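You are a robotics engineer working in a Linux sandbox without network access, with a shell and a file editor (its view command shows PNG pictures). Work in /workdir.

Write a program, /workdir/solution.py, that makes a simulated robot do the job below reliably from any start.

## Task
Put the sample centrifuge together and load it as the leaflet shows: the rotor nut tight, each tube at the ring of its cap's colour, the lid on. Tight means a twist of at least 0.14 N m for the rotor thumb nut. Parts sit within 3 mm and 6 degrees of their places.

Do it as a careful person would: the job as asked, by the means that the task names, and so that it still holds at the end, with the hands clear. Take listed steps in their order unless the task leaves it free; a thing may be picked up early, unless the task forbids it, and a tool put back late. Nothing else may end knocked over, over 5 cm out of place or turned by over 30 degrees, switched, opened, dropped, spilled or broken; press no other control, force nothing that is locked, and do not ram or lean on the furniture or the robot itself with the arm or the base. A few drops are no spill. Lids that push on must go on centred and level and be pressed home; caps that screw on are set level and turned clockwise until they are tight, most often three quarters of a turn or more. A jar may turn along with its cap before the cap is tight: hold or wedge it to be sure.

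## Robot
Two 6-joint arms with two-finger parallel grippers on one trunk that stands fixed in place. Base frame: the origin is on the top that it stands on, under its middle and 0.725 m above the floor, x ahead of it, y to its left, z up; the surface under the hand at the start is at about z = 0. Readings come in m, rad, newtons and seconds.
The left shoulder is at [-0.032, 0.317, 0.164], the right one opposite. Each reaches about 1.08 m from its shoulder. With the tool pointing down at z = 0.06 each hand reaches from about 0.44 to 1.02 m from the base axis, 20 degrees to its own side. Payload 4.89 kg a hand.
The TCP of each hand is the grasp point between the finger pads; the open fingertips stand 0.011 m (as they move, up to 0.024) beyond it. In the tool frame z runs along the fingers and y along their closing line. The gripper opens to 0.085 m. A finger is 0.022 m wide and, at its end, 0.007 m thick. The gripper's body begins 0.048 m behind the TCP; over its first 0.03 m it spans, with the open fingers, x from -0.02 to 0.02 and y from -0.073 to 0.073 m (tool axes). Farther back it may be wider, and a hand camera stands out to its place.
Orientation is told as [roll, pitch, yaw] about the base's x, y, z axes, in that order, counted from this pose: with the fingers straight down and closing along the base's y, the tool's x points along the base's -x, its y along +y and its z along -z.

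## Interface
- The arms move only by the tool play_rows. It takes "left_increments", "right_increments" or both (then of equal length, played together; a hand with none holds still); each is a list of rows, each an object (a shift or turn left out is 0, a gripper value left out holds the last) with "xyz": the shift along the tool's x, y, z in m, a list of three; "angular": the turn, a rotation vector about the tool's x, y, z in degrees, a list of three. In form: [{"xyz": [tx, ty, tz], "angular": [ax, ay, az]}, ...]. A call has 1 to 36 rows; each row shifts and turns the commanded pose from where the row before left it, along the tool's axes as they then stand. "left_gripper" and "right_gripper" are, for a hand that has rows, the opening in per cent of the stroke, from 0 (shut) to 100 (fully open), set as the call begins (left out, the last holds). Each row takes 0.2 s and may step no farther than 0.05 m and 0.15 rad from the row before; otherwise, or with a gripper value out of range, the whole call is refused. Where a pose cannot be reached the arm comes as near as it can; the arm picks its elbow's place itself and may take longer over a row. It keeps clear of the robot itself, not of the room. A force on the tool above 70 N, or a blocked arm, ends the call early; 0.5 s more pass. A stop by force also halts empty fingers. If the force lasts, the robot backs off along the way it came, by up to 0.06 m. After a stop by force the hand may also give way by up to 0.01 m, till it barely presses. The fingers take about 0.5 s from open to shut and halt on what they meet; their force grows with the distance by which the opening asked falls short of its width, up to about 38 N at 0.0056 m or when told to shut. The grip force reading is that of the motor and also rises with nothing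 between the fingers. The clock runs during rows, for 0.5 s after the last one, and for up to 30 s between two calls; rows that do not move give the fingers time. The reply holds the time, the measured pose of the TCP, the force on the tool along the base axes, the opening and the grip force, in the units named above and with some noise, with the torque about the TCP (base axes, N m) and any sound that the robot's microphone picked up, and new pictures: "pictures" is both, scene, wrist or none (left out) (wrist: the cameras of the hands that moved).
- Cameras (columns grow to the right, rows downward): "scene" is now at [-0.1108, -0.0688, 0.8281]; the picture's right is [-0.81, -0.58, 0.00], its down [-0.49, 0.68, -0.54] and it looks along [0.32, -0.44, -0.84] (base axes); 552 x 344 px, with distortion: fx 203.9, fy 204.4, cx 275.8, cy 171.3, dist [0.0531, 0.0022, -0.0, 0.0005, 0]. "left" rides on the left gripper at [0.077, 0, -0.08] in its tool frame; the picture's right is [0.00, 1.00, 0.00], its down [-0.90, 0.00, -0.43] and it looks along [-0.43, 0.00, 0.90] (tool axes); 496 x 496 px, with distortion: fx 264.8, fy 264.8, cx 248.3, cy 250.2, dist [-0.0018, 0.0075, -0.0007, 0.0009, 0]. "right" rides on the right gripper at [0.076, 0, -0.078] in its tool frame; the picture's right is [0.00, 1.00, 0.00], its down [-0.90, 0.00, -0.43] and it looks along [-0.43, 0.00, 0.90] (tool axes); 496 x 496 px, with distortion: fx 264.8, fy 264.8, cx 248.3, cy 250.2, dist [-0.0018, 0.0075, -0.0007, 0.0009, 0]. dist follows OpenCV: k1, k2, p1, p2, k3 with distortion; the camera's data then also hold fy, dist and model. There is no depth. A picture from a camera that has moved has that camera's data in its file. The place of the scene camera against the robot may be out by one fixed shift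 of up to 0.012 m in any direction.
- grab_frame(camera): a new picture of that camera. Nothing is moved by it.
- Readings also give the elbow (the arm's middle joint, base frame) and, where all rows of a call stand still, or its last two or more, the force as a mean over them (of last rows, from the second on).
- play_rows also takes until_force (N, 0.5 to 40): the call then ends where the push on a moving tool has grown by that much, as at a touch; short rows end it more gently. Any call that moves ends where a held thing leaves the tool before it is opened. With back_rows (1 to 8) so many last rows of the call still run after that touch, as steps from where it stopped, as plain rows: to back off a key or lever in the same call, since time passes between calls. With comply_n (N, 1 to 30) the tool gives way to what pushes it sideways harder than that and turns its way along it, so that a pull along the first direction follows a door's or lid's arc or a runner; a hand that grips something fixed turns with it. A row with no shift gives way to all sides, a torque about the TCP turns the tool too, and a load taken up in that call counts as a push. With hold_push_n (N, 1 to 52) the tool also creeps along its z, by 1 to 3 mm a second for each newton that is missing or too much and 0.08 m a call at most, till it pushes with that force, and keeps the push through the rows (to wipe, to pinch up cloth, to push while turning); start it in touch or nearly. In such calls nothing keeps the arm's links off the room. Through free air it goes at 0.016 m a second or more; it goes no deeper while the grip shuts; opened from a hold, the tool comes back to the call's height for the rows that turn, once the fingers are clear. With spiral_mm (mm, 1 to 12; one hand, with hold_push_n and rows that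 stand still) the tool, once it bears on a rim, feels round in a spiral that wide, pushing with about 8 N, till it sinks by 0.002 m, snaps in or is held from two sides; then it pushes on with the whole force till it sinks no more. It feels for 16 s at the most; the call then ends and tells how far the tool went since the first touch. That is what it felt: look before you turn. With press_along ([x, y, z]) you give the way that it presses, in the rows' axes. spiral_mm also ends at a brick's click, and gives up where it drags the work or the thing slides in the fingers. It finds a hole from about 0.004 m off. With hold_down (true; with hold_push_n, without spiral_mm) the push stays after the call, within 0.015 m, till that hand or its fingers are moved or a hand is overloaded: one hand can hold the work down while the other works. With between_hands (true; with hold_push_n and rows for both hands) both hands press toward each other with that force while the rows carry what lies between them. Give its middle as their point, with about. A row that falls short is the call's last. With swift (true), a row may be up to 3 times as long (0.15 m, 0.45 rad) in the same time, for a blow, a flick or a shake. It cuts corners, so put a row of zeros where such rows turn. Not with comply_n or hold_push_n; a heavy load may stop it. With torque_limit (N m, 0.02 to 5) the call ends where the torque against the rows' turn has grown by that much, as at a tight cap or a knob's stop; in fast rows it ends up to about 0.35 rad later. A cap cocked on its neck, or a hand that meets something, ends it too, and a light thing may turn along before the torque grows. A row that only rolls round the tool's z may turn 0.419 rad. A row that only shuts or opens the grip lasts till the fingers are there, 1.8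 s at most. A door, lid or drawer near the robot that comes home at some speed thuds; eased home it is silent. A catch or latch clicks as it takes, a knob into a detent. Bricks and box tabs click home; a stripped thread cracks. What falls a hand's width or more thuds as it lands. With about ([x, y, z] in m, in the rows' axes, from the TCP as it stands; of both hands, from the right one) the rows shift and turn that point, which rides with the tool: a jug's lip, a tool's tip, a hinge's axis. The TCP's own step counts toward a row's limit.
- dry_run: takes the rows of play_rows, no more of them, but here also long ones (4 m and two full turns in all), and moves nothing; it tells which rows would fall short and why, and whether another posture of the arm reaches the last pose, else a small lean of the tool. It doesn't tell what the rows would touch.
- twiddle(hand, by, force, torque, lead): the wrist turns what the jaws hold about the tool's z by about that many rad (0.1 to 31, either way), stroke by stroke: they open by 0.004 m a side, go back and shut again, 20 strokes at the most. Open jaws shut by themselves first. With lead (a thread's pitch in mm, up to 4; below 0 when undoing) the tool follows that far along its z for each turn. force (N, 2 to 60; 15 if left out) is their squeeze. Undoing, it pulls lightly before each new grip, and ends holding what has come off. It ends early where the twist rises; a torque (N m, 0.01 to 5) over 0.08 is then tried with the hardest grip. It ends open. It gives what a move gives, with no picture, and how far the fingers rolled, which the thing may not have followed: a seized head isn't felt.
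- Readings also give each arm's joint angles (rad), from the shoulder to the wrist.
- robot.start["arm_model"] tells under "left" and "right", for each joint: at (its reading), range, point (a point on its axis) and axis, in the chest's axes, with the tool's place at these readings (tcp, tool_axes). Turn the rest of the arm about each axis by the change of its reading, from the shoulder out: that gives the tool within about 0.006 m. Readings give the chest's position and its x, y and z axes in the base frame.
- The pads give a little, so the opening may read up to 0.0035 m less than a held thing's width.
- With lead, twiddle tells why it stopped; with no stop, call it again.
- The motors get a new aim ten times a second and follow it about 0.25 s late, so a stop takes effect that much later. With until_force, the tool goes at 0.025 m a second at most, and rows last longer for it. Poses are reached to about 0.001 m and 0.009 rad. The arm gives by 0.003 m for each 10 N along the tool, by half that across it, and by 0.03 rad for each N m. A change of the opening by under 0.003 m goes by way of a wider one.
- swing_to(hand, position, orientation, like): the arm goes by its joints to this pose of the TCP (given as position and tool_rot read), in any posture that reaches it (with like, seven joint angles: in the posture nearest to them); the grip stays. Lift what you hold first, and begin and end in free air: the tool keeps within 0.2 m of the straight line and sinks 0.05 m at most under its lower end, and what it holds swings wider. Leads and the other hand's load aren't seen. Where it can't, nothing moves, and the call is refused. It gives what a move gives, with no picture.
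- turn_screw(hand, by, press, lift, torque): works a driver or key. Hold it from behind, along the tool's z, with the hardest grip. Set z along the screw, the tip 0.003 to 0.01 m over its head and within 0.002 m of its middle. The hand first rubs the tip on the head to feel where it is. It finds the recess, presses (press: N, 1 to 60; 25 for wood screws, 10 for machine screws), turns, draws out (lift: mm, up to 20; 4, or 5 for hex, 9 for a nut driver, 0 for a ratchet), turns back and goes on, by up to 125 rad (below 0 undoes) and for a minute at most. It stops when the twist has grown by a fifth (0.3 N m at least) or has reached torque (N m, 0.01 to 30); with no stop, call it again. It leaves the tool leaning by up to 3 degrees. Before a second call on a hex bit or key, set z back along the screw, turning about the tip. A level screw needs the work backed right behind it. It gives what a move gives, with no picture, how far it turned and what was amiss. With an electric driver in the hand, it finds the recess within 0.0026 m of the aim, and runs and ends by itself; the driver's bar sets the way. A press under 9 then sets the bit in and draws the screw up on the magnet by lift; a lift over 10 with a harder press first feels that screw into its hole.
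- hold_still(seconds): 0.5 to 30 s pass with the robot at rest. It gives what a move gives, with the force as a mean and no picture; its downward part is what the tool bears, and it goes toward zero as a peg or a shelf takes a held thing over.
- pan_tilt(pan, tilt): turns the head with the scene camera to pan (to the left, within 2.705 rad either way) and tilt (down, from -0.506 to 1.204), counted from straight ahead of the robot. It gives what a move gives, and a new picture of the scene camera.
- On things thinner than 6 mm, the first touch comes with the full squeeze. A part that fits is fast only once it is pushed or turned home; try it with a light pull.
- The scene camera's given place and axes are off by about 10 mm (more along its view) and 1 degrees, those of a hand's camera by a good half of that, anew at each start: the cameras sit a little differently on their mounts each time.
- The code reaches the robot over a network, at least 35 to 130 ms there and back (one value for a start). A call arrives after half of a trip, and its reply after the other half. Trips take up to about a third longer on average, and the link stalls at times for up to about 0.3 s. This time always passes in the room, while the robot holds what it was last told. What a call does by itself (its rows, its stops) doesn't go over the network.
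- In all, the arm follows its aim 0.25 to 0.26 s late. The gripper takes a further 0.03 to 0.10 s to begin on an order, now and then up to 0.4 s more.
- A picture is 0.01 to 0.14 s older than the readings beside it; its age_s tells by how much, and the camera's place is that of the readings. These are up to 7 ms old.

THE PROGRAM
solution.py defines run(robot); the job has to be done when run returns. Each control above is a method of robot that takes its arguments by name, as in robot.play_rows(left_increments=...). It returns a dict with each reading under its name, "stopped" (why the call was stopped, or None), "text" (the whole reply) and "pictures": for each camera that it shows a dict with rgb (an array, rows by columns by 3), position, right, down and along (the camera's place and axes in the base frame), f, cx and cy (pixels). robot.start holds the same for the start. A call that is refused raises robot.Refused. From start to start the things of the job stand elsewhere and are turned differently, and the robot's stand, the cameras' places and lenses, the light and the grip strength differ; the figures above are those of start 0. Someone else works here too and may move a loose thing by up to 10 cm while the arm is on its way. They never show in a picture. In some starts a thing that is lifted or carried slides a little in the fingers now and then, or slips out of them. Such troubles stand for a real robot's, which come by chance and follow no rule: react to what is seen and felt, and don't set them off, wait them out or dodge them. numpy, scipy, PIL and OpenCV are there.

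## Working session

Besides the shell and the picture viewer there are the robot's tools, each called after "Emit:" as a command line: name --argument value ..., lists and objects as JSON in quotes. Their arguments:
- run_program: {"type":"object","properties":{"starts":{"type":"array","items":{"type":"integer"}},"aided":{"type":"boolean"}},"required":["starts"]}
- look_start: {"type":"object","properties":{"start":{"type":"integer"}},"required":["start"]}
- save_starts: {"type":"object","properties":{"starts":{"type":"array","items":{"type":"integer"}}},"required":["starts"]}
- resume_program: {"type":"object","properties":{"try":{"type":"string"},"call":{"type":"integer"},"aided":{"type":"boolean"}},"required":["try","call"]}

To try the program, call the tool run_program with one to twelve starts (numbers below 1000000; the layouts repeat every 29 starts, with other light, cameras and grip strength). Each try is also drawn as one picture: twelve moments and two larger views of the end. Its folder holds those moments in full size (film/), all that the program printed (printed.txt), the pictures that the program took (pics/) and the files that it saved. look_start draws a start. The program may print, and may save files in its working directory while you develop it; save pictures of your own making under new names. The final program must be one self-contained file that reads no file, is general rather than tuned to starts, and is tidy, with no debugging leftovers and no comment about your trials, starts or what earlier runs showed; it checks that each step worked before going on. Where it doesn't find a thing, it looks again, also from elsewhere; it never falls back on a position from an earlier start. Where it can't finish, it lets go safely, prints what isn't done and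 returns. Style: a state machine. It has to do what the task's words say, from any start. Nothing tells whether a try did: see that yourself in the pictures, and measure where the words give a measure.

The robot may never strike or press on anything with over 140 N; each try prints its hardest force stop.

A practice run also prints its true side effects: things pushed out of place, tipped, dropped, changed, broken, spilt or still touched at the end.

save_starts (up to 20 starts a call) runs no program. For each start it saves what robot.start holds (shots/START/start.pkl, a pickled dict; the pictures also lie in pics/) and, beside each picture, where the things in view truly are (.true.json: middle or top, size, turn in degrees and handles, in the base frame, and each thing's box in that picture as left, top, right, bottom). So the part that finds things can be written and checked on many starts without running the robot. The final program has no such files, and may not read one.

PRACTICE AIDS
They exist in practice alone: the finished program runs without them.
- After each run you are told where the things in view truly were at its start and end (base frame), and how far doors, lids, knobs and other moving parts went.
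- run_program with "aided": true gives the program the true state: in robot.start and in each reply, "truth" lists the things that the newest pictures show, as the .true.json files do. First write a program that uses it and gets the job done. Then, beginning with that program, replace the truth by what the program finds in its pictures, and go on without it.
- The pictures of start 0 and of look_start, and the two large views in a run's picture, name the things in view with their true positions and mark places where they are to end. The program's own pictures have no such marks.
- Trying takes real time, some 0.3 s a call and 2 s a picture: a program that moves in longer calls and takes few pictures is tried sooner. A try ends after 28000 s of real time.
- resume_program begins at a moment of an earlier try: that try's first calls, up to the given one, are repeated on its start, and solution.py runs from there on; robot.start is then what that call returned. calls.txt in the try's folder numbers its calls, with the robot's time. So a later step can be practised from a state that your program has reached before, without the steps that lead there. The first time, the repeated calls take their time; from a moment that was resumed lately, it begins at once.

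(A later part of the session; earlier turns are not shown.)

```bash
cd /workdir; cat src/g_plan.py
```

```text
# ---------------------------------------------------------------- planning grips

YAWS = np.radians(np.arange(-180, 180, 15))
SLACK = 0.02            # how much wider than the part the fingers open
CARRY_Z = 0.19          # z of a carried part's underside over the centrifuge
RAKE = 0.04             # how far the fingers travel when they roll a lying part
STEEP = 1.22            # the largest pitch at which a hand can stand a part down


class Plan(NamedTuple):
    """How to take a part. One that is not direct is set down and taken anew; with a stroke it is only raked free."""
    cost: float
    hand: str
    thing: Thing
    pose: Pose
    direct: bool
    stroke: np.ndarray = None


def girth(thing, yaw):
    """A part's width between the fingers; a lying one can also be taken by its two ends."""
    endwise = thing.lying and abs(heading(yaw) @ thing.place.axes[:, 2]) < 0.5
    return thing.kind.height if endwise else thing.kind.width


def opening_for(thing, yaw):
    return girth(thing, yaw) + (SLACK / 2 if thing.lying else SLACK)


def can_stand_up(thing, pose):
    """Whether a hand that takes the part in this pose can turn it upright over the bench."""
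    return -pose.axes[:, 2] @ thing.place.axes[:, 2] > math.cos(STEEP)


def grip_pose(thing, yaw, pitch):
    """The tool pose with the pads round the part's grip and their corners clear of what is under it.

    A lying part that the hand could not stand up is taken by its middle.
    """
    kind = thing.kind
    across, _, along = Pose(UP, yaw, pitch).axes.T
    hold = kind.hold if can_stand_up(thing, Pose(UP, yaw, pitch)) else kind.height / 2
    tip = thing.place.at(hold * UP) + kind.bite * along
    lean = abs(across[2])
    too_low = max(0.0, max(thing.place.origin[2] + kind.floor, 0.0) + 0.002 - (tip[2] - PAD * lean))
    aside = min(0.007, too_low / lean) if lean > 0.1 else 0.0
    tip += math.copysign(aside, pitch) * across + (too_low - aside * lean) / along[2] * along
    return Pose(tip - TIP * along, yaw, pitch)


def grip_poses(thing, yaw, pitch):
    """The proper grip, and makeshifts for a part that is up against something; each with its cost.

    A steep grip on a flat part may stop short, and a lying part that is only moved may be taken off its middle.
    """
    kind, pose = thing.kind, grip_pose(thing, yaw, pitch)
    yield 0.0, pose
    if kind in (WASHER, NUT) and abs(pitch) > 0.7:
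        for short in (0.004, 0.008, 0.011):
            yield 600 * short, pose.shifted(math.copysign(short, pitch) * heading(yaw))
    if thing.lying and not can_stand_up(thing, pose):
        off = kind.height / 3 if girth(thing, yaw) == kind.width else 0.005
        for side in (-1, 1):
            yield 2.0, pose.shifted(side * off * heading(yaw))


def rake_pose(thing, share, away, lean, side):
    """Shut fingers leaning this way with their ends on a lying part, hardly reaching over to its other side.

    share tells how far along the part they are; with side 1 the camera faces the same way, with -1 the other.
    """
    radius = thing.kind.flanks[0][0]
    pose = Pose(UP, bearing(-side * away), -side * lean)
    outward, _, along = pose.axes.T
    overlap = min((radius * (1 + math.sin(lean)) - 0.002) / math.cos(lean), 2 * PAD)
    touch = thing.place.at(share * thing.kind.height * UP) - radius * along
    return pose._replace(p=touch + side * (PAD - overlap) * outward - TIP * along)


def fingertips(pose):
    """The point midway between the fingertips."""
    return pose.p + TIP * pose.axes[:, 2]


def fingertip_z(pose):
    """Height of the lowest corner of the fingers."""
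    return fingertips(pose)[2] - PAD * abs(math.sin(pose.pitch))


def backed_off(pose, by=0.07):
    """The pose from which the hand looks at a part before it goes in: straight down, or if steep along its fingers."""
    return pose.shifted(by * (UP if abs(pose.pitch) < 0.55 else -pose.axes[:, 2]))


def lifted(pose, thing):
    return pose.shifted(0.115 * UP) if thing.kind is TUBE and not thing.lying else backed_off(pose)


def held_as(thing, pose):
    """The part's place in the frame of a tool that has shut on it."""
    place = thing.place
    if thing.kind is not ROTOR and not thing.lying:
        place = Place.upright(thing.xy, place.origin[2], pose.yaw)
    held = place.within(pose.frame)
    return held._replace(origin=held.origin - (0, held.at(thing.kind.height / 2 * UP)[1], 0))


def upright_pitch(held):
    """The tool's pitch at which the held part is upright."""
    x, y, z = held.axes[:, 2]
    return math.atan2(x, -z) if abs(y) < 0.5 else math.pi / 2


def steepest(kind):
    """The largest pitch at which a hand can fit a part."""
    return STEEP if kind.lies else 0.5


def put_pose(held, origin, yaw, lean=0.0):
    """The tool pose that has the held part at this point, upright or leaning."""
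    pitch = upright_pitch(held)
    pose = Pose(origin, yaw, pitch - math.copysign(lean, pitch))
    return pose.shifted(-pose.axes @ held.origin)


def resting(kind, held):
    """How a held part can be set down: the z of its origin, and its lean."""
    low, high = (-0.5, 0.5) if kind is TUBE else (-0.85, STEEP)
    return kind.lies if kind.lies and not low < upright_pitch(held) < high else (kind.stands, 0.0)


def seat_yaws(kind, held, seat):
    """Tool yaws for a seat, the best first: the slot on the tang, or the fingers along the circle of rings."""
    if kind is ROTOR:
        return seat.yaw - bearing(put_pose(held, UP, 0.0).axes @ held.axes[:, 0]) + np.array([0, math.pi])
    if kind in (BUCKET, TUBE):
        return seat.yaw + np.add.outer((0, math.pi), (0, -0.35, 0.35)).ravel()
    return YAWS


class Planner:
    """Chooses the hand and the poses for taking a part and for putting it down."""
    PITCHES = ((0.0,), (0.17, -0.17, 0.35, -0.35), (0.09, 0.26, -0.26, 0.44, -0.44, 0.52, -0.52),
               (0.6, -0.6, 0.68, -0.68, 0.76, -0.76, 0.85, 0.95))

    def __init__(self, scout):
        self.scout, self.rig, self.room = scout, scout.rig, scout.room
        self.failures = []          # the grips (hand, pose) that did not work
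        self.hemmed_in = None       # the thing beside which the fingers last found no room

    def strain(self, hand, pose, gap):
        """The cost of a pose that leaves this gap."""
        arm = self.rig.arms[hand]
        body = arm.body(pose)
        low = body.hand[body.hand[:, 2] - body.hand[:, 3] < 0.052]
        over_clutter = ramp(self.scout.clearance(low[:, :2]).min(initial=1.0), 0.025, 0.0)
        return (2 * ramp(gap, 0.03, 0.0) + 15 * ramp(gap, Rig.SAFE, 0.0) + 0.1 * abs(body.roll) + 4 * over_clutter
                + (5 if pose.pitch > 0 else 7) * abs(pose.pitch) + ramp(arm.azimuth(pose)[1], 0.65, 0.9))

    def doubt(self, hand, pose):
        """The cost of a grip for being like those that failed, or for having its fingers in the same places."""
        cost = 0.0
        for side, failed in self.failures:
            off, turn = apart(fingertips(pose), fingertips(failed)), pose.yaw - failed.yaw
            unlike = math.hypot(wrap(turn), 2 * (pose.pitch - failed.pitch), 15 * off)
            if side == hand and off < 0.04:
                cost += 1 + 5 * ramp(unlike, 0.6, 0.0) + 15 * (unlike < 0.1)
            if off < 0.012 and abs(wrap(turn, math.pi)) < 0.1:
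                cost += 4
        return cost

    def grip_cost(self, hand, thing, pose):
        """The cost of taking a thing in this pose, or None if that cannot be done."""
        rig, opening, up = self.rig, opening_for(thing, pose.yaw), lifted(pose, thing)
        gap = rig.gap(hand, pose, opening, NO_BALLS, [thing], low=True) if opening < STROKE else -1.0
        if gap > 0:
            gap = min(gap, rig.gap(hand, up, opening, balls_of(thing.kind, held_as(thing, pose)), [thing], low=True),
                      rig.gap(hand, backed_off(pose, 0.03), opening, NO_BALLS, [thing], low=True))
        if gap <= 0 or not rig.can_make_way(hand, [pose, up], opening):
            return None
        cramped = rig.gap(hand, pose.shifted(CARRY_Z * UP), thing.kind.width, NO_BALLS) < Rig.SAFE
        pads = fingertips(pose) + np.outer((1, -1), (opening / 2 + 0.004) * pose.axes[:, 1])
        cluttered = ramp(self.scout.clearance(pads).min(), 0.012, 0.0) if pads[0, 2] < 0.03 else 0.0
        return self.strain(hand, pose, gap) + (2 + 8 * thing.lying) * cluttered + 1.5 * cramped + self.doubt(hand, pose)

    def grips(self, hand, thing, pitches):
        """Feasible grip poses, each with its cost. Their yaws count from a lying part's axis or the nearest foot."""
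        foot = min((arm.foot for arm in self.rig.arms.values()), key=lambda foot: apart(foot, thing.xy))
        yaws = bearing(thing.place.axes[:, 2]) + YAWS[::6] if thing.lying else bearing(thing.xy - foot[:2]) + YAWS
        for pitch, yaw in itertools.product(pitches, wrap(yaws)):
            for extra, pose in grip_poses(thing, yaw, pitch):
                cost = self.grip_cost(hand, thing, pose)
                if cost is not None:
                    yield cost + extra, pose

    def puts(self, hand, kind, held, origin, yaws, height, lean=0.0):
        """Feasible poses that put a held part at a point, coming down from this height, each with its cost."""
        load = balls_of(kind, held)
        for yaw in yaws:
            pose = put_pose(held, origin, yaw, lean)
            seated = [self.room.base] if origin[2] > 0.03 else []
            gap = self.rig.gap(hand, pose, kind.width + SLACK, load, seated, low=True)
            if gap > 0:
                over = pose.shifted((height - origin[2]) * UP)
                gap = min(gap, *(self.rig.gap(hand, each, kind.width + SLACK, load, seated, low=True)
                                 for each in ([over] if seated else [over, backed_off(pose)])))
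            if gap > 0:
                yield self.strain(hand, pose, gap), pose

    def fits(self, hand, kind, held, seat):
        """Feasible poses that put a held part on its seat, each with its cost."""
        if abs(upright_pitch(held)) < steepest(kind):
            for cost, pose in self.puts(hand, kind, held, seat.origin, seat_yaws(kind, held, seat), CARRY_Z):
                yield cost + (kind in (BUCKET, TUBE)) * 0.4 * abs(wrap(pose.yaw - seat.yaw)), pose

    def plans(self, thing, seat, pitches):
        """For each hand its cheapest grip that also serves at the seat, and its cheapest one with set-downs."""
        kind = thing.kind
        for hand in self.scout.hands:
            grips = sorted(self.grips(hand, thing, pitches), key=lambda grip: grip[0])
            hopeless = set()
            for cost, pose in grips:
                held = held_as(thing, pose)
                pitch = round(upright_pitch(held), 2)
                if abs(pitch) < steepest(kind) - 0.1 and pitch not in hopeless:
                    fits = [each for each, _ in self.fits(hand, kind, held, seat)]
                    if fits:
                        yield Plan(cost + min(fits), hand, thing, pose, True)
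                        break
                    if kind is not ROTOR:
                        hopeless.add(pitch)
            if grips and (thing.lying or kind is not TUBE):
                yield min((Plan(cost + (16 if resting(kind, held_as(thing, pose))[1] else 7), hand, thing, pose, False)
                           for cost, pose in grips), key=lambda plan: plan.cost)

    def rakes(self, thing):
        """Plans to roll a lying part toward bare bench, for when the fingers have no room beside it."""
        for away in (thing.place.axes[:, 1], -thing.place.axes[:, 1]):
            rolled = balls_of(thing.kind, thing.place) + (*RAKE * away, 0)
            spare = min(self.scout.clearance(rolled).mean() - thing.kind.radius, self.room.thing_gap(rolled, [thing]))
            toll = 22 * (thing is not self.hemmed_in) + 15 * ramp(spare, 0.03, 0.0)
            for hand, share, lean, side in itertools.product(self.scout.hands, (0.42, 0.2, 0.65), (0.2, 0.4), (1, -1)):
                pose = rake_pose(thing, share, away, lean, side)
                stroke = RAKE * (away - math.tan(lean / 2) * UP)
                poses = [pose, pose.shifted(stroke), backed_off(pose)]
                gap = min(self.rig.gap(hand, each, 0.0, NO_BALLS, [thing], low=True) for each in poses)
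                if gap > 0 and spare > -0.005 and self.rig.can_make_way(hand, poses, 0.0):
                    cost = toll + 5 * abs(share - 0.42) - side + self.doubt(hand, pose) + self.strain(hand, pose, gap)
                    yield Plan(cost, hand, thing, pose, False, stroke)

    def best(self, things, seat):
        """The cheapest plan for one of these things, or None; the hand leans only as far as it has to."""
        plans = []
        for pitches, enough in zip(self.PITCHES, (4, 7, 10, 0)):
            plans += [plan for thing in things for plan in self.plans(thing, seat, pitches)]
            if any(plan.cost < enough for plan in plans):
                break
        plans += [plan for thing in things if thing.lying for plan in self.rakes(thing)]
        return min(plans, key=lambda plan: plan.cost, default=None)

    def bare_spots(self, near, seat, size):
        """Points of bare bench with this much room, the roomy ones on the way to the seat first."""
        spots = self.scout.cells * (1, 1, 0)
        spare = self.scout.clearance(spots) - size
        costs = (np.linalg.norm(spots - near, axis=1) + np.linalg.norm(spots - seat.origin, axis=1)
                 - 10 * np.minimum(spare, 0.04))
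        chosen = []
        for index in np.argsort(costs):
            if spare[index] > 0.012 and all(apart(spots[index], other) > 0.03 for other in chosen):
                chosen.append(spots[index])
        return chosen

    def set_downs(self, hand, kind, held, seat):
        """Poses that put a held part where it can be taken better: on bare bench, an upright tube in the rack."""
        room, (z, lean) = self.room, resting(kind, held)
        racked = kind is TUBE and not lean
        spots = (list(filter(room.vacant, room.holes[::-1])) if racked
                 else self.bare_spots(self.rig.pose(hand).p, seat, kind.radius))
        for spot in spots:
            puts = sorted(self.puts(hand, kind, held, point(spot, z), YAWS[::2], 0.08, lean), key=lambda put: put[0])
            for cost, pose in puts[:None if lean else 1]:
                thing = Thing(kind, held.carried_by(pose.frame), 1.0)
                balls = balls_of(kind, thing.place)
                if racked or (cost < 5 + 7 * abs(pose.pitch) and room.thing_gap(balls) > 0.02
                              and (self.scout.clearance(balls) - balls[:, 3]).min() > 0.008
                              and any(plan.cost < (14 if lean else 4)
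                                      for plan in self.plans(thing, seat, (-0.44, 0.85) if lean else (0.0,)))):
                    yield pose
```

```bash
cd /workdir; cat src/d_room.py; cat dev/topple.py dev/cases_.py dev/snap.py
```

```text
# ---------------------------------------------------------------- the room and the moves through it

class Trouble(Exception):
    """A step did not work out."""


class NoWay(Trouble):
    """A move was not begun, as no safe way was found for it."""


class Room:
    """What the arms must keep clear of."""
    POLE = np.vstack([chain((0, 0, 0), (0, 0, 0.18), 0.05, 5), chain((0, 0, 0.2), (-0.05, 0, 0.9), 0.035, 14)])
    LEAFLETS = 0.263    # how far from the wall the foot of a leaning leaflet may be

    def __init__(self):
        self.wall = -0.5            # y of the wall at the bench's right end; till it is seen, close by the arm
        self.back = 0.65            # x of the wall behind the bench, likewise; leaflets lean on it
        self.clutter = 0.16         # what is not mapped stays below this
        self.base = None
        self.things = []
        self.nooks = []             # points known to lie in front of the leaflets
        self.holes = []             # the rack's holes that tubes were taken from

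    def add(self, thing):
        self.things.append(thing)
        if thing.sure:
            self.nooks.append(max((x + radius + 0.015, y) for x, y, radius, _ in thing.cylinders()))

    def vacant(self, xy, but=None):
        """Whether no mapped thing is at this point."""
        return all(apart(xy, thing.xy) > 0.8 * thing.kind.radius for thing in self.things if thing is not but)

    def remove(self, thing):
        if thing in self.things:
            self.things.remove(thing)

    def wall_gap(self, balls):
        x, y, z, radius = balls.T
        foot = np.full(len(balls), self.back - self.LEAFLETS)
        for nook in self.nooks:
            if nook[0] > self.back - self.LEAFLETS:
                foot = np.where(np.abs(y - nook[1]) < 0.11, np.maximum(foot, nook[0]), foot)
        leaflets = np.maximum((foot - x) * 0.81 + z * 0.59, z - 0.27)
        return float((np.minimum(np.minimum(y - self.wall, self.back - 0.008 - x), leaflets) - radius).min())

    def thing_gap(self, balls, skip=()):
        things = [thing for thing in (self.base, *self.things) if thing and thing not in skip]
        if not things or not len(balls):
            return 1.0
        x, y, radius, top = np.array([row for thing in things for row in thing.cylinders()]).T
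        side = np.hypot(balls[:, :1] - x, balls[:, 1:2] - y) - radius
        above = balls[:, 2:3] - top
        gaps = np.where((side > 0) & (above > 0), np.hypot(side, above), np.maximum(side, above))
        return float((gaps - balls[:, 3:]).min())


def shortest_path(start, goal, stations, leg):
    """A* search from start to goal by way of the stations; leg gives the poses between two, or None."""
    def distance(a, b):
        return np.linalg.norm(a.p - b.p) + 0.03 * abs(wrap(a.yaw - b.yaw)) + 0.03

    nodes, paths, queue = [start, goal, *stations], {}, [(0.0, 0.0, 0, 0)]
    for _ in range(600):
        while queue and queue[0][2] in paths:
            heapq.heappop(queue)
        if not queue:
            break
        _, cost, index, parent = heapq.heappop(queue)
        poses = leg(nodes[parent], nodes[index]) if index else []
        if poses is None:
            continue
        paths[index] = paths.get(parent, []) + poses
        if index == 1:
            return paths[index]
        for other, node in enumerate(nodes):
            if other not in paths:
                total = cost + distance(nodes[index], node)
                heapq.heappush(queue, (total + 1.5 * distance(node, goal), total, other, index))
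    return None


class Rig:
    """The robot with its newest readings, its commanded poses and safe moves."""
    SAFE = 0.008        # the least gap that a planned pose may leave

    def __init__(self, robot, room):
        self.robot, self.room = robot, room
        self.readings = dict(robot.start)
        self.arms = {hand: Arm(hand, robot.start["arm_model"][hand]) for hand in HANDS}
        self.aim = {hand: self.frame(hand) for hand in HANDS}
        self.lenses = {hand: camera_of(robot.start["pictures"][hand]).within(self.frame(hand)) for hand in HANDS}
        self.mounts = {hand: np.zeros(6) for hand in HANDS}
        self.loads = {hand: NO_BALLS for hand in HANDS}
        self.rests = {hand: self.rest_poses(self.arms[hand]) for hand in HANDS}
        self.stops = {hand: min(0.24, self.housing_angle(hand) - 0.02) for hand in HANDS}
        self.knocks = 0

    @staticmethod
    def other(hand):
        return HANDS[hand == "left"]

    @staticmethod
    def rest_poses(arm):
        """Poses high over the bench, to wait in or to pass through, each with its balls."""
        rests = []
        for angle, radius, z in itertools.product(np.radians(np.arange(-150, 151, 15)),
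                                                  (0.3, 0.42, 0.55), (0.36, 0.5, 0.62)):
            pose = Pose(point(arm.foot + radius * heading(angle), z), angle)
            body = arm.body(pose)
            if body and pose.p[0] > (-0.2 if abs(pose.p[1]) > 0.25 else 0.0):
                rests.append((pose, body.balls))
        return rests

    # readings

    def frame(self, hand):
        turn = Rotation.from_euler("xyz", self.readings[f"{hand}_tool_rot"]).as_matrix()
        return Place(np.array(self.readings[f"{hand}_position"], float), turn @ Pose(UP).axes)

    def pose(self, hand):
        _, pitch, yaw = self.readings[f"{hand}_tool_rot"]
        return Pose(np.array(self.readings[f"{hand}_position"], float), yaw, pitch)

    def width(self, hand):
        return self.readings[f"{hand}_width"]

    def force(self, hand):
        return np.array(self.readings[f"{hand}_force"], float)

    def housing_angle(self, hand):
        """How far the shoulder housing points from straight ahead toward the other arm."""
        return math.pi / 2 + self.arms[hand].side * self.readings[f"{hand}_joint angles"][0]

    def balls(self, hand):
        """The balls of an arm as it stands, with its load."""
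        arm, pose = self.arms[hand], self.pose(hand)
        body = arm.body(pose, self.width(hand))
        return np.vstack([arm.column, body.balls if body else placed(arm.HAND, pose),
                          placed(self.loads[hand], pose)])

    def view_of(self, hand, reply):
        """A hand's picture. Its camera's place is reckoned from the tool's, which reads more exactly."""
        tool = self.frame(hand)
        return View(reply["pictures"][hand], self.lenses[hand].carried_by(tool), self.mounts[hand], tool,
                    self.width(hand), hand, self.screens(hand, self.pose(hand)))

    def screens(self, hand, pose):
        """Balls for those parts of the robot that may hide the bench from a hand in this pose."""
        arm = self.arms[hand]
        body = arm.body(pose)
        return np.vstack([arm.column, self.balls(self.other(hand)), Room.POLE, *([body.shoulder] if body else [])])

    # plain moves

    def call(self, control, hand, /, **arguments):
        """Run a control; after a stop the commanded pose is the measured one."""
        reply = getattr(self.robot, control)(**arguments)
        self.readings.update(reply)
        if "out of reach" in reply["text"]:
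            reply["stopped"] = reply["stopped"] or "out of reach"
        if reply["stopped"] or control != "play_rows" or {"hold_push_n", "comply_n"} & set(arguments):
            self.aim[hand] = self.frame(hand)
        return reply

    def rows(self, hand, poses):
        """A row for the step to each pose, each with the place that it leads to."""
        places = [self.aim[hand], *(pose.frame for pose in poses)]
        steps = [place.within(before) for before, place in zip(places, places[1:])]
        rows = [{"xyz": step.origin.tolist(), "angular": Rotation.from_matrix(step.axes).as_rotvec(True).tolist()}
                for step in steps]
        return list(zip(rows, places[1:]))

    def reaches(self, hand, poses):
        """Whether the controller finds all of these poses within reach, and clear of the robot itself."""
        rows = [row for row, _ in self.rows(hand, poses[::-math.ceil(len(poses) / 36)][::-1])]
        try:
            return "would fall short" not in self.robot.dry_run(**{f"{hand}_increments": rows})["text"]
        except self.robot.Refused:
            return True

    def play(self, hand, poses, opening=None, rest=0, **options):
        """Play one row to each pose, then rest for some rows. Returns the last reply."""
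        steps = self.rows(hand, poses)
        steps += [({}, steps[-1][1] if steps else self.aim[hand])] * rest
        if opening is not None:
            options[f"{hand}_gripper"] = float(np.clip(100 * opening / STROKE, 0, 100))
        pictures = options.pop("pictures", "none")
        while True:
            batch, steps = steps[:36], steps[36:]
            self.aim[hand] = batch[-1][1]
            options[f"{hand}_increments"] = [row for row, _ in batch]
            reply = self.call("play_rows", hand, pictures="none" if steps else pictures, **options)
            if reply["stopped"] or not steps:
                return reply

    def line(self, hand, goal, step=0.03):
        """Poses along the straight line from the commanded pose to the goal."""
        position, axes = self.aim[hand]
        yaw = math.atan2(-axes[0, 1], axes[1, 1])
        start = np.array([*position, yaw, math.atan2(axes[2, 0], -axes[2, 2])])
        end = np.array([*goal.p, yaw + wrap(goal.yaw - yaw), goal.pitch])
        count = math.ceil(max(np.linalg.norm(goal.p - position) / step, np.linalg.norm((end - start)[3:]) / 0.1, 1))
        return [Pose(row[:3], *row[3:]) for row in np.linspace(start, end, count + 1)[1:]]

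    def slide(self, hand, goal, step=0.03, **options):
        return self.play(hand, self.line(hand, goal, step), **options)

    def settle(self, hand, goal, spot=(0, 0, 0)):
        """Come down to the goal in stages, each making up for what a spot of the tool frame missed sideways.

        Returns how far the aim has to be shifted for that.
        """
        offset = np.zeros(3)
        for height in (0.012, 0.008, 0.004, 0.0):
            reply = self.slide(hand, goal.shifted(offset + height * UP), 0.005, until_force=6, rest=1)
            miss = (goal.p + goal.axes @ spot - self.frame(hand).at(spot)) * (1, 1, 0)
            if reply["stopped"] or np.linalg.norm(miss) < 0.0004:
                break
            offset += np.clip(0.8 * miss, -0.003, 0.003)
        return offset

    def look(self, hand, opening=None):
        """A picture of the hand's camera, with the arm at rest."""
        return self.view_of(hand, self.play(hand, [], opening, rest=2, pictures="wrist"))

    def unfold(self, hand):
        """Swing an arm that reaches over backward into the usual posture: first upright, then round to the front."""
        arm = self.arms[hand]
        turn, lean, _, bend, _, _, roll = self.readings[f"{hand}_joint angles"]
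        if arm.reach(lean, bend)[0] > 0 and abs(turn) < 2:
            return
        for share in (1.0, 0.5, 0.0):
            pose, joints = arm.tucked(share * turn, share * roll)
            self.check_arrival(hand, pose, self.call("swing_to", hand, hand=hand, position=pose.p.tolist(),
                                                     orientation=[0.0, 0.0, pose.yaw], like=joints))

    def check_arrival(self, hand, goal, reply):
        """Raise Trouble if a move through free air did not reach its goal."""
        miss, stop = np.linalg.norm(self.pose(hand).p - goal.p), reply["stopped"] or ""
        self.knocks += "blocked" in stop or "force" in stop
        if miss > 0.006:
            self.aim[hand] = self.frame(hand)
        if stop or miss > 0.012:
            raise Trouble(f"the {hand} arm did not arrive: {stop or 'it fell short'}")

    # planned moves

    def housing_gap(self, hand, body):
        """How far the shoulder housing, which hangs as low as the bowl's lip, stays short of the centrifuge.

        The arm is stiff so near its foot: a millimetre there counts as ten at the hand.
        """
        arm = self.arms[hand]
        if self.stops:
            return wrap(arm.side * bearing(body.aside) - math.pi / 2) + math.pi / 2 - self.stops[hand]
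        offset = self.room.base.place.origin - arm.foot
        along, across = offset @ body.aside, arm.side * np.cross(offset, body.aside)[2]
        if along < 0 or np.linalg.norm(offset) > 0.279:
            return 1.0
        return 10 * (math.hypot(max(along - 0.194, 0), max(across - 0.018, 0)) - 0.0838) if across > 0 else -1.0

    def gap(self, hand, pose, opening=STROKE, load=None, skip=(), low=False, others=None):
        """The smallest gap that this pose leaves.

        The fingers and the load may touch the things in skip; with low, they may near the bench.
        """
        arm, room = self.arms[hand], self.room
        body = arm.body(pose, opening)
        if body is None:
            return -1.0
        load = placed(self.loads[hand] if load is None else load, pose)
        ends, middle = np.vstack([body.fingers, load]), np.vstack([body.links, body.hand])
        balls = np.vstack([body.shoulder, middle, ends])
        high = middle if low else np.vstack([middle, ends])
        if others is None:
            others = self.arms[self.other(hand)].column
        return min(room.wall_gap(balls[:len(balls) - low * len(load)]), room.thing_gap(middle),
                   room.thing_gap(body.shoulder, [room.base]), room.thing_gap(ends, skip) + 0.008 * low,
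                   float((high[:, 2] - high[:, 3]).min()) - room.clutter + 0.015, self.housing_gap(hand, body),
                   *(each.guard_gap(np.vstack([body.hand, body.fingers])) for each in self.arms.values()),
                   arm.self_gap(body, load) - 0.008, ball_gap(balls, np.vstack([others, Room.POLE])) - 0.008)

    def route(self, hand, goal, opening, others):
        """Poses to the goal that leave a safe gap, or near a tight end a gap that grows from there on."""
        arm, start = self.arms[hand], self.pose(hand)
        ends = [(end, self.gap(hand, end, opening, others=others)) for end in (start, goal)]

        def clear(pose, least):
            near = [gap - 0.003 + 0.15 * np.linalg.norm(pose.p - end.p) for end, gap in ends]
            return self.gap(hand, pose, opening, others=others) >= max(min(least, *near), -0.9)

        def leg(first, last, least):
            poses = arm.sweep(first, last, 0.04 if least > self.SAFE else 0.02)
            return poses if all(clear(pose, least) for pose in poses) else None

        if min(gap for _, gap in ends) < -0.9:
            return None
        tops = [[end.at_height(max(end.p[2], z)) for end in (start, goal)] for z in (0.2, 0.25, 0.3, 0.36, 0.44)]
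        for least in (0.03, 0.02, self.SAFE):
            for stops in [[], *tops]:
                legs = [leg(*pair, least) for pair in zip([start, *stops], [*stops, goal])]
                if all(legs):
                    return sum(legs, [])
            if least < 0.03:
                chance = np.random.default_rng(0)
                stations = [Pose(end.p + chance.normal(0.07 * UP, 0.07), end.yaw + chance.normal(0, 0.6),
                                 end.pitch * chance.random()) for end in (start, goal) for _ in range(40)]
                stations += [*sum(tops, []), *(pose for pose, _ in self.rests[hand])]
                path = shortest_path(start, goal, [pose for pose in stations if clear(pose, least)],
                                     functools.partial(leg, least=least))
                if path:
                    return path
        return None

    def rests_clear_of(self, hand, balls):
        """Rest poses of a hand that are clear of the room and of these balls: the roomy and near ones first."""
        here = self.pose(hand).p
        rests = [(max(0.045 - ball_gap(own, balls), 0), np.linalg.norm(pose.p - here), pose)
                 for pose, own in self.rests[hand] if self.room.wall_gap(own) > 0.02]
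        for lacking, _, pose in sorted(rests, key=lambda rest: rest[:2]):
            if lacking < 0.03 and self.gap(hand, pose) > 0.02:
                yield pose

    def can_make_way(self, hand, poses, opening):
        """Whether the other arm has a rest pose that leaves room for these poses."""
        other = self.other(hand)
        return (apart(poses[0].p, self.arms[other].foot) > 0.36
                or next(self.rests_clear_of(other, self.swept(hand, poses, opening)), None) is not None)

    def swept(self, hand, poses, opening=STROKE):
        bodies = [self.arms[hand].body(pose, opening) for pose in poses]
        return np.vstack([self.arms[hand].column] + [body.balls for body in bodies if body]
                         + [placed(self.loads[hand], pose) for pose in poses])

    def make_way(self, hand, poses, opening=STROKE):
        """Move the other arm, if it is in the way of these poses. Returns whether they are free."""
        other, needed = self.other(hand), self.swept(hand, poses, opening)
        if ball_gap(self.balls(other)[len(self.arms[other].column):], needed) > 0.035:
            return True
        return self.retire(other, self.rests_clear_of(other, np.vstack([needed, self.balls(hand)])))

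    def retire(self, hand, rests):
        """Go to the first of these poses that can be reached as the other arm stands. Returns whether one could."""
        for pose in itertools.islice(rests, 8):
            path = self.route(hand, pose, self.width(hand), self.balls(self.other(hand)))
            if path and self.reaches(hand, path):
                self.follow(hand, path)
                return True
        return False

    def follow(self, hand, path, opening=None, **options):
        reply = self.play(hand, self.line(hand, path[0], 0.045) + path[1:], opening, **options)
        self.check_arrival(hand, path[-1], reply)
        return reply

    def travel(self, hand, goal, opening=None, then=(), **options):
        """Go to a pose through free air; the other arm first makes way, also for the poses that follow."""
        other = self.other(hand)
        width = self.width(hand) if opening is None else max(opening, self.width(hand))
        path = self.route(hand, goal, width, self.arms[other].column)
        if path is None:
            raise NoWay(f"no way for the {hand} arm")
        if not self.make_way(hand, [*path[::2], goal, *then], width):
            self.step_aside(hand, [goal, *then], width)
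            path = self.route(hand, goal, width, self.balls(other))
            if path is None:
                raise NoWay(f"the {other} arm is in the way")
        if not self.reaches(hand, [*path, *then]):
            raise NoWay(f"the {hand} arm would fall short")
        return self.follow(hand, path, opening, **options)

    def step_aside(self, hand, poses, opening):
        """Draw this arm back so that the other one can get out of the way of these poses."""
        if self.make_way(hand, poses, opening):
            return
        homes = [pose for pose in self.rests_clear_of(hand, self.balls(self.other(hand))) if pose.p[0] > 0.25]
        self.retire(hand, sorted(homes, key=lambda pose: self.arms[hand].side * pose.p[1]))
        if not self.make_way(hand, poses, opening):
            raise NoWay(f"the {self.other(hand)} arm cannot make way")

    def look_from(self, hand, pose, opening=None, then=()):
        reply = self.travel(hand, pose, opening, then, rest=2, pictures="wrist")
        return self.view_of(hand, reply)



def hook(job, say):
    # practice only: buckets are toppled and pushed against things, then the job has to load them
    CASES = CASES_HERE
    job.steps = [s for s in job.steps if s.kind is BUCKET and s.ring < len(CASES)]
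    rig, room, scout = job.rig, job.room, job.scout
    for t in room.things:
        if t.kind is BUCKET: t.colour = 'x'
    done = set(); choose0 = job.choose
    def shove(tips, d, far, opening, skip, force):
        opts = []; room.nooks.append((tips[0] + 0.03, tips[1]))
        for h, lean, side in itertools.product(HANDS, (0.0, 0.1, 0.2, 0.3), (1, -1)):
            p = Pose(UP, bearing(-side * d), -side * lean); p = p._replace(p=tips - TIP * p.axes[:, 2])
            g = min(rig.gap(h, q, opening, NO_BALLS, skip, low=True) for q in (p, p.shifted(far * d), p.shifted(0.09 * UP)))
            opts.append((-min(g, 0.02) + 0.01 * abs(lean), h, p))
        for g, h, p in sorted(opts, key=lambda o: o[0])[:6]:
            try: rig.travel(h, p.shifted(0.09 * UP), opening, [p])
            except NoWay: continue
            say('  SHOVE', h, p, g); rig.slide(h, p, 0.005, until_force=4); rig.slide(h, p.shifted(far * d), 0.002, until_force=force, rest=3)
            rig.slide(h, rig.pose(h).shifted(-0.004 * d), 0.002); rig.slide(h, rig.pose(h).shifted(0.1 * UP), 0.015); room.nooks.pop(); return
        print('no shove')
    def choose():
        if job.steps[0] not in done:
            done.add(job.steps[0]); xy, fall, push, line = CASES[job.steps[0].ring]
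            t = min((t for t in room.things if t.kind is BUCKET), key=lambda t: apart(t.xy, xy)); d = heading(fall)
            shove(point(t.xy, 0.052) - 0.034 * d, d, 0.036, 0.0, [t], 10); room.remove(t)
            c = point(t.xy, 0.012) + 0.045 * d
            for k in range(4):
                finds = [f for v in scout.close_views(c, 0.22, (0.445, 0.2)) for f in find_lying(v, BUCKET, c, 0.06)]
                f = max(finds, key=lambda f: f.score); d = f.place.axes[:, 1] * np.sign(f.place.axes[:, 1] @ heading(push))
                far = (line - point(f.xy, 0) @ heading(push)) / (d @ heading(push))
                print('lies at', f.xy, round(bearing(f.place.axes[:, 2]), 2), 'push', round(far, 3)); c = point(f.xy, 0.012) + 0.03 * d
                if far < 0.04:
                    if far > 0.002: shove(point(f.xy, 0.007) - 0.028 * d, d, far + 0.007, 0.025, [], 10)
                    break
                lean = (0.0, 0.2, 0.4, 0.2)[k]; f.score = 1; room.add(f); room.remove(f)
                g, h, p = max(((rig.gap(h, p, 0.0, NO_BALLS, low=True), h, p) for h in HANDS for p in (rake_pose(f, 0.42, d, lean, s) for s in (1, -1))), key=lambda o: o[0])
                rig.travel(h, backed_off(p), 0.0, [p]); say('  TESTRAKE', lean, g)
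                job.plan, job.goal = Plan(0, h, f, p, False, RAKE * (d - math.tan(lean / 2) * UP)), p; job.rake(); job.planner.failures.pop()
            job.note_loss(f.xy)
        return choose0()
    job.choose = choose
CASES_HERE = [((0.462, -0.095), 1.65, 3.14, -0.442), ((0.457, -0.262), -1.7, 3.14, -0.40), ((0.484, 0.078), 2.65, 1.1, 0.32)]
# usage: snap.py RUN CALL  -> dev/snap_.py
import sys,pickle,zlib,base64
snaps,bare,am=pickle.load(open(f'/workdir/runs/{sys.argv[1]}/snaps.pkl','rb'))
S=dict(snaps[int(sys.argv[2])],bare=bare,arm_model=am); print(S['state'],S['steps'][:1])
if len(sys.argv)>3: S['state']=sys.argv[3]
open('/workdir/dev/snap_.py','w').write("\nimport zlib, base64\nSNAP = pickle.loads(zlib.decompress(base64.b64decode(%r)))\n"%base64.b64encode(zlib.compress(pickle.dumps(S))).decode())
```

```bash
cd /workdir; cat dev/lyset.py dev/t86.py dev/off.py dev/ed.py; cat dev/log.py; ls runs | tail -12
```

```text
from off import *
SETS=[('058_start244',62,60,240,(0.4395,-0.0683),1.61),('058_start244',355,350,640,(0.401,-0.301),-1.56),('055_start244',282,146,380,(0.4462,-0.0773),1.76),
      ('055_start244',147,146,200,(0.4276,-0.1571),1.09)]
for run in ('056_start244','057_start244','055_start243'):
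    snaps=pickle.load(open(f'/workdir/runs/{run}/snaps.pkl','rb'))[0]; ks=sorted(snaps)
    for a,b in zip(ks,ks[1:]):
        if snaps[a]['state']=='search':
            for t in snaps[b]['things']:
                th=Thing(BUCKET,Place(*t[1]),1)
                if t[0]=='bucket' and th.lying and t[2]>0.85: SETS.append((run,a,a,b+1,tuple(th.xy),bearing(th.place.axes[:,2])))
def cases():
    cache={}
    for k,(run,snap,lo,hi,xy,yaw) in enumerate(SETS):
        if run not in cache: cache={run:tried(run)}
        job=offline(run,snap); true=lying_place(BUCKET,xy,yaw); c=true.at(0.0315*UP)
        for v in cache[run]:
            if lo<v.m['n']<hi and v.m['state']=='search' and v.shows(c[None]) and apart(v.eye,c)<0.33: yield k,job,v,true,c
from lyset import *
out=[]
for k,job,view,true,c in cases():
    kind=BUCKET; step=0.0014
    xs, ys = window(view.eye, 0.33 + kind.height / 2, step)
    field = edge_field(view, xs, ys, kind.radius)
    best, yaws = np.zeros((2, len(xs), len(ys)), np.float32)
    for yaw in np.radians(np.arange(0, 360, 7.5)):
        scores = likeness_of_profile(field, kind, yaw, step)
        best, yaws = np.maximum(best, scores), np.where(scores > best, yaw, yaws)
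    cells=tuple(peaks(best,15,0.2).T); spots=grid(xs,ys,kind.radius)[cells]; o=job.scout.odds(view,spots); w=best[cells]*o
    order=np.argsort(-w); d=np.linalg.norm(spots[:,:2]-c[:2],axis=1); i=d.argmin()
    r=remeasured(view,Thing(kind,lying_place(kind,spots[i],yaws[cells][i]),1)); rt=remeasured(view,Thing(kind,true,1))
    i0,j0=np.searchsorted(xs,c[0]),np.searchsorted(ys,c[1])
    print(k,view.m['n'],'eye',np.round((view.eye-c)[:2],2),'at %.2f | d %.0f dyaw %.2f raw %.2f odds %.1f rank %d match %.2f err %.0f | true %.2f'%(best[i0-2:i0+3,j0-2:j0+3].max(),1000*d[i],wrap(yaws[cells][i]-bearing(true.axes[:,2]),math.pi),best[cells][i],o[i],list(order).index(i),r.match,1000*apart(r.place.at(0.0315*UP),c),rt.match))
# offline job from a snapshot
from load import *
import time
exec(open('/workdir/dev/log.py').read())
from t41 import bare_from
class Fake:
    Refused=KeyError
def offline(run,call,rebare=True):
    snaps,bare,am=pickle.load(open(f'/workdir/runs/{run}/snaps.pkl','rb'))
    S=dict(snaps[call],bare=bare,arm_model=am); r=Fake()
    r.start={'left_position':[0.3,0.6,0.5],'left_tool_rot':[0,0,0.6],'right_position':[0.35,-0.6,0.36],'right_tool_rot':[0,0,-0.6],'left_width':.085,'right_width':.085,'left_joint angles':[0]*7,'right_joint angles':[0]*7}
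    job=restored(r,S)
    if rebare:
        vs=tried(run)
        for v in vs: v.remount(S['mounts'][v.hand])
        job.scout.bare=bare_from([v for v in vs if v.m['n']<=call and v.m['state'] in('locate','calibrate','measure','survey','search','approach')]).bare
    return job
def show(p): return p and (round(p.cost,1),p.hand,p.thing.xy.round(3).tolist(),round(float(p.pose.yaw),2),p.pose.pitch,p.direct)
def sub(f,a,b,n=1):
    f='/workdir/src/'+f+'.py' if '/' not in f else f
    s=open(f).read(); assert a in s,(f,a); open(f,'w').write(s.replace(a,b) if n==0 else s.replace(a,b,n))
def between(f,a,b,new):
    f='/workdir/src/'+f+'.py' if '/' not in f else f
    s=open(f).read(); i=s.index(a); j=len(s) if b is None else s.index(b,i); open(f,'w').write(s[:i]+new+s[j:])


import pickle, time, traceback
np.set_printoptions(precision=4, suppress=True, linewidth=200)
class Tap:
    def __init__(s, robot, out):
        s._r, s._out, s.n, s.start, s.Refused, s.t = robot, out, 0, robot.start, robot.Refused, 0
    def __getattr__(s, name):
        def call(**kw):
            rep = getattr(s._r, name)(**kw); s.n += 1; s.t = rep.get('time', s.t); s.last = rep
            if name == 'dry_run':
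                s.n -= 0
                if 'short' in rep['text']: s._out.write(f"    #{s.n} dry {rep['text'][:250]}\n")
                return rep
            h = kw.get('hand') or ('left' if 'left_increments' in kw else 'right')
            odd = [l for l in rep['text'].split('\n') if not l.startswith(('left_', 'right_', 'chest', 'head', 'time', 'truth', 'left joints', 'right joints', 'stops so far')) and 'picture' not in l[:40] and l.strip()]
            if any(w in ' '.join(odd) for w in ('leant', 'struck', 'thud', 'heard', 'sound', 'left the', 'blocked', 'above 70')): print(f'#{s.n}', ' | '.join(odd)[:140])
            opts = {k: v for k, v in kw.items() if not k.endswith('increments') and k not in ('pictures', 'press_along')}
            s._out.write(f"    #{s.n} {h[0]} {len(kw.get(h + '_increments', []))} {opts or ''} p{np.array(rep[h + '_position'])} r{np.round(rep[h + '_tool_rot'], 3)} w{rep[h + '_width']} F{rep[h + '_force']} e{np.round(1000 * (rep[h + '_position'] - s.rig.aim[h][0]), 1)} {' | '.join(odd)[:330]}\n")
            return rep
        return call
def snapshot(job, name):
    room, rig = job.room, job.rig
    T = lambda t: t and (t.kind.name, tuple(t.place), t.score, t.colour)
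    return dict(state=name, room=dict(wall=room.wall, back=room.back, clutter=room.clutter, nooks=list(room.nooks), holes=list(room.holes)), base=T(room.base), things=[T(t) for t in room.things],
                mounts=dict(rig.mounts), lenses={h: tuple(x) for h, x in rig.lenses.items()}, hands=list(job.scout.hands), steps=[(s.kind.name, s.ring) for s in job.steps],
                rotor=job.rotor and tuple(job.rotor), colours=job.ring_colours, hand=job.hand, held=job.held and tuple(job.held), losses={k.name: list(x) for k, x in job.losses.items()}, tight=job.tight,
                plan=job.plan and (job.plan.hand, T(job.plan.thing), tuple(job.plan.pose), job.plan.direct), goal=job.goal and tuple(job.goal))
def restored(robot, S):
    K = {k.name: k for k in KINDS}; T = lambda t: t and Thing(K[t[0]], Place(*t[1]), t[2], t[3])
    robot.start['arm_model'] = S['arm_model']; robot.start['pictures'] = {h: dict(position=[0, 0, 0], right=[1, 0, 0], down=[0, 1, 0], along=[0, 0, 1], rgb=np.zeros((496, 496, 3), np.uint8), f=260, cx=248, cy=248) for h in (*HANDS, 'scene')}
    job = Job(robot); room, rig = job.room, job.rig
    vars(room).update(S['room']); room.base = T(S['base']); room.things = [T(t) for t in S['things']]
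    rig.mounts = S['mounts']; rig.lenses = {h: Place(*x) for h, x in S['lenses'].items()}; rig.stops = None; job.scout.hands = S['hands']
    job.steps = [Step(K[n], r) for n, r in S['steps']]; job.rotor = S['rotor'] and Place(*S['rotor']); job.ring_colours = S['colours']; job.hand = S['hand']; job.losses.update({K[n]: x for n, x in S.get('losses', {}).items()}); job.tight = S['tight']
    job.scout.bare = S['bare'].astype(np.float32) * 0.001; job.goal = S['goal'] and Pose(*S['goal'])
    if S['plan']:
        t = T(S['plan'][1]); t = next((x for x in room.things if apart(x.xy, t.xy) < 1e-6), t); job.plan = Plan(0, S['plan'][0], t, Pose(*S['plan'][2]), S['plan'][3])
    if S['held']: job.take_up(Place(*S['held']))
    job.begin = lambda: State[S['state'].upper()]
    return job
SNAP = None
def hook(job, say): pass
def run(robot):
    snaps = {}
    out = open('log.txt', 'w'); tap = Tap(robot, out); job = restored(tap, SNAP) if SNAP else Job(tap); tap.rig = job.rig; views = []; now = {}
    def say(*a): out.write(' '.join(str(x) for x in a) + '\n'); out.flush()
    orig = job.rig.view_of
    def view_of(hand, reply):
        v = orig(hand, reply)
        views.append(dict(n=tap.n, hand=hand, tool=tuple(v.tool), given=tuple(v.given), opening=v.opening, mount=v.mount, state=now.get('state'), step=now.get('step'),
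                          held=None if job.held is None else tuple(job.held), rotor=None if job.rotor is None else tuple(job.rotor), truth=reply.get('truth'),
                          thing=job.plan and tuple(job.plan.thing.place), picture={k: x for k, x in v.picture.items() if k != 'rgb'}, screens=v.screens))
        return v
    job.rig.view_of = view_of
    hook(job, say)
    def wrapped(name):
        f = getattr(job, name)
        def g():
            now['state'], now['step'] = name, str(job.steps[0]) if job.steps else ''
            snaps[tap.n] = snapshot(job, name)
            say(f'{name.upper()} [{now["step"]}] #{tap.n} t={tap.t:.0f} cpu={time.process_time():.0f}')
            try: r = f()
            except Exception as e:
                say('  TROUBLE', e)
                if not isinstance(e, Trouble): print('CRASH', traceback.format_exc()[-700:])
                raise
            if name in ('search', 'inspect'): say('  cands', [(*np.round(t.xy, 4).tolist(), t.lying and round(bearing(t.place.axes[:, 2]), 2), round(t.score, 2)) for t in job.candidates()])
            if name in ('locate', 'measure', 'survey'):
                say('  wall', job.room.wall, 'base', job.room.base.place.origin, job.room.base.place.yaw, [(t.kind.name, t.colour, *np.round(t.xy, 3).tolist(), round(t.score, 2)) for t in job.room.things])
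            if name in ('locate', 'measure', 'survey'): say('  walls off %.3f %.3f' % (job.room.wall - job.room.base.xy[1] + 0.56, job.room.back - job.room.base.xy[0] - 0.418))
            if name == 'calibrate': say('  mounts', job.rig.mounts)
            if name == 'choose' and r is State.APPROACH: p = job.plan; say('  plan', round(p.cost, 2), p.hand, p.thing.xy, p.thing.colour, round(p.pose.yaw, 2), p.pose.pitch, p.direct, '' if p.stroke is None else f'stroke {p.stroke}')
            return r
        return g
    for st in State:
        if st is not State.END: setattr(job, st.name.lower(), wrapped(st.name.lower()))
    G = globals(); fit0, in_hand0, is_home0 = G['fit'], G['in_hand'], G['is_home']
    last = {}
    def fit1(vs, kind, place, *a, **k):
        r = last['r'] = fit0(vs, kind, place, *a, **k); return r
    def is_home1(vs, kind, seat, colour):
        ok = is_home0(vs, kind, seat, colour); r = last['r']
        say('  home', ok, kind.name, 'd', np.round(1000 * (r.place.origin - seat.origin), 1), 'z %.3f match %.2f shown %.2f' % (seat.origin[2], r.match, r.shown)); return ok
    G['is_home'] = is_home1
    spot0 = job.scout.spot
    def spot1(view, thing):
        p = spot0(view, thing)
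        say('  spot', None if p is None else (np.round(p.origin, 4).tolist(), np.round(1000 * (p.origin - thing.place.origin), 1).tolist(), round(fit0([view], thing.kind, p, np.zeros(6), reaches=(1.5,)).match, 2)))
        if p is not None and apart(p.origin, thing.place.origin) > 0.008: print(f'#{tap.n} moved', thing.kind.name, np.round(1000 * (p.origin - thing.place.origin)))
        return p
    job.scout.spot = spot1
    def in_hand1(view, kind, held):
        now['quiet'] = True; r = in_hand0(view, kind, held); now['quiet'] = False
        d = np.round(1000 * (r.place.at(kind.hold * UP) - held.at(kind.hold * UP)), 1); turn = np.round(Rotation.from_matrix(r.place.axes @ held.axes.T).as_rotvec(), 3)
        say('  in_hand', kind.name, 'd', d, 'turn', turn, 'match %.2f' % r.match)
        if np.abs(d).max() > 2.5 or np.abs(turn).max() > 0.05: print(f'#{tap.n} slid', kind.name, d, turn[1], '%.2f' % r.match)
        return r
    G['fit'], G['in_hand'] = fit1, in_hand1
    try: job.run()
    except Exception: print(traceback.format_exc()[-900:])
    finally:
        G['fit'], G['in_hand'], G['is_home'] = fit0, in_hand0, is_home0
        say('END', tap.n, tap.t); print('calls', tap.n, 'time', tap.t, 'pics', len(views), 'cpu', round(time.process_time()), 'MB', __import__('resource').getrusage(0).ru_maxrss // 1024)
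        pickle.dump(views, open('views.pkl', 'wb')); job.scout.clearance(np.zeros((1, 2))); pickle.dump((snaps, np.minimum(job.scout.bare * 1000, 255).astype(np.uint8), robot.start['arm_model']), open('snaps.pkl', 'wb')); out.close()
054_start242
054_start243
054_start244
054_start245
054_start246
054_start247
054_start248
055_start243
055_start244
056_start244
057_start244
058_start244
```

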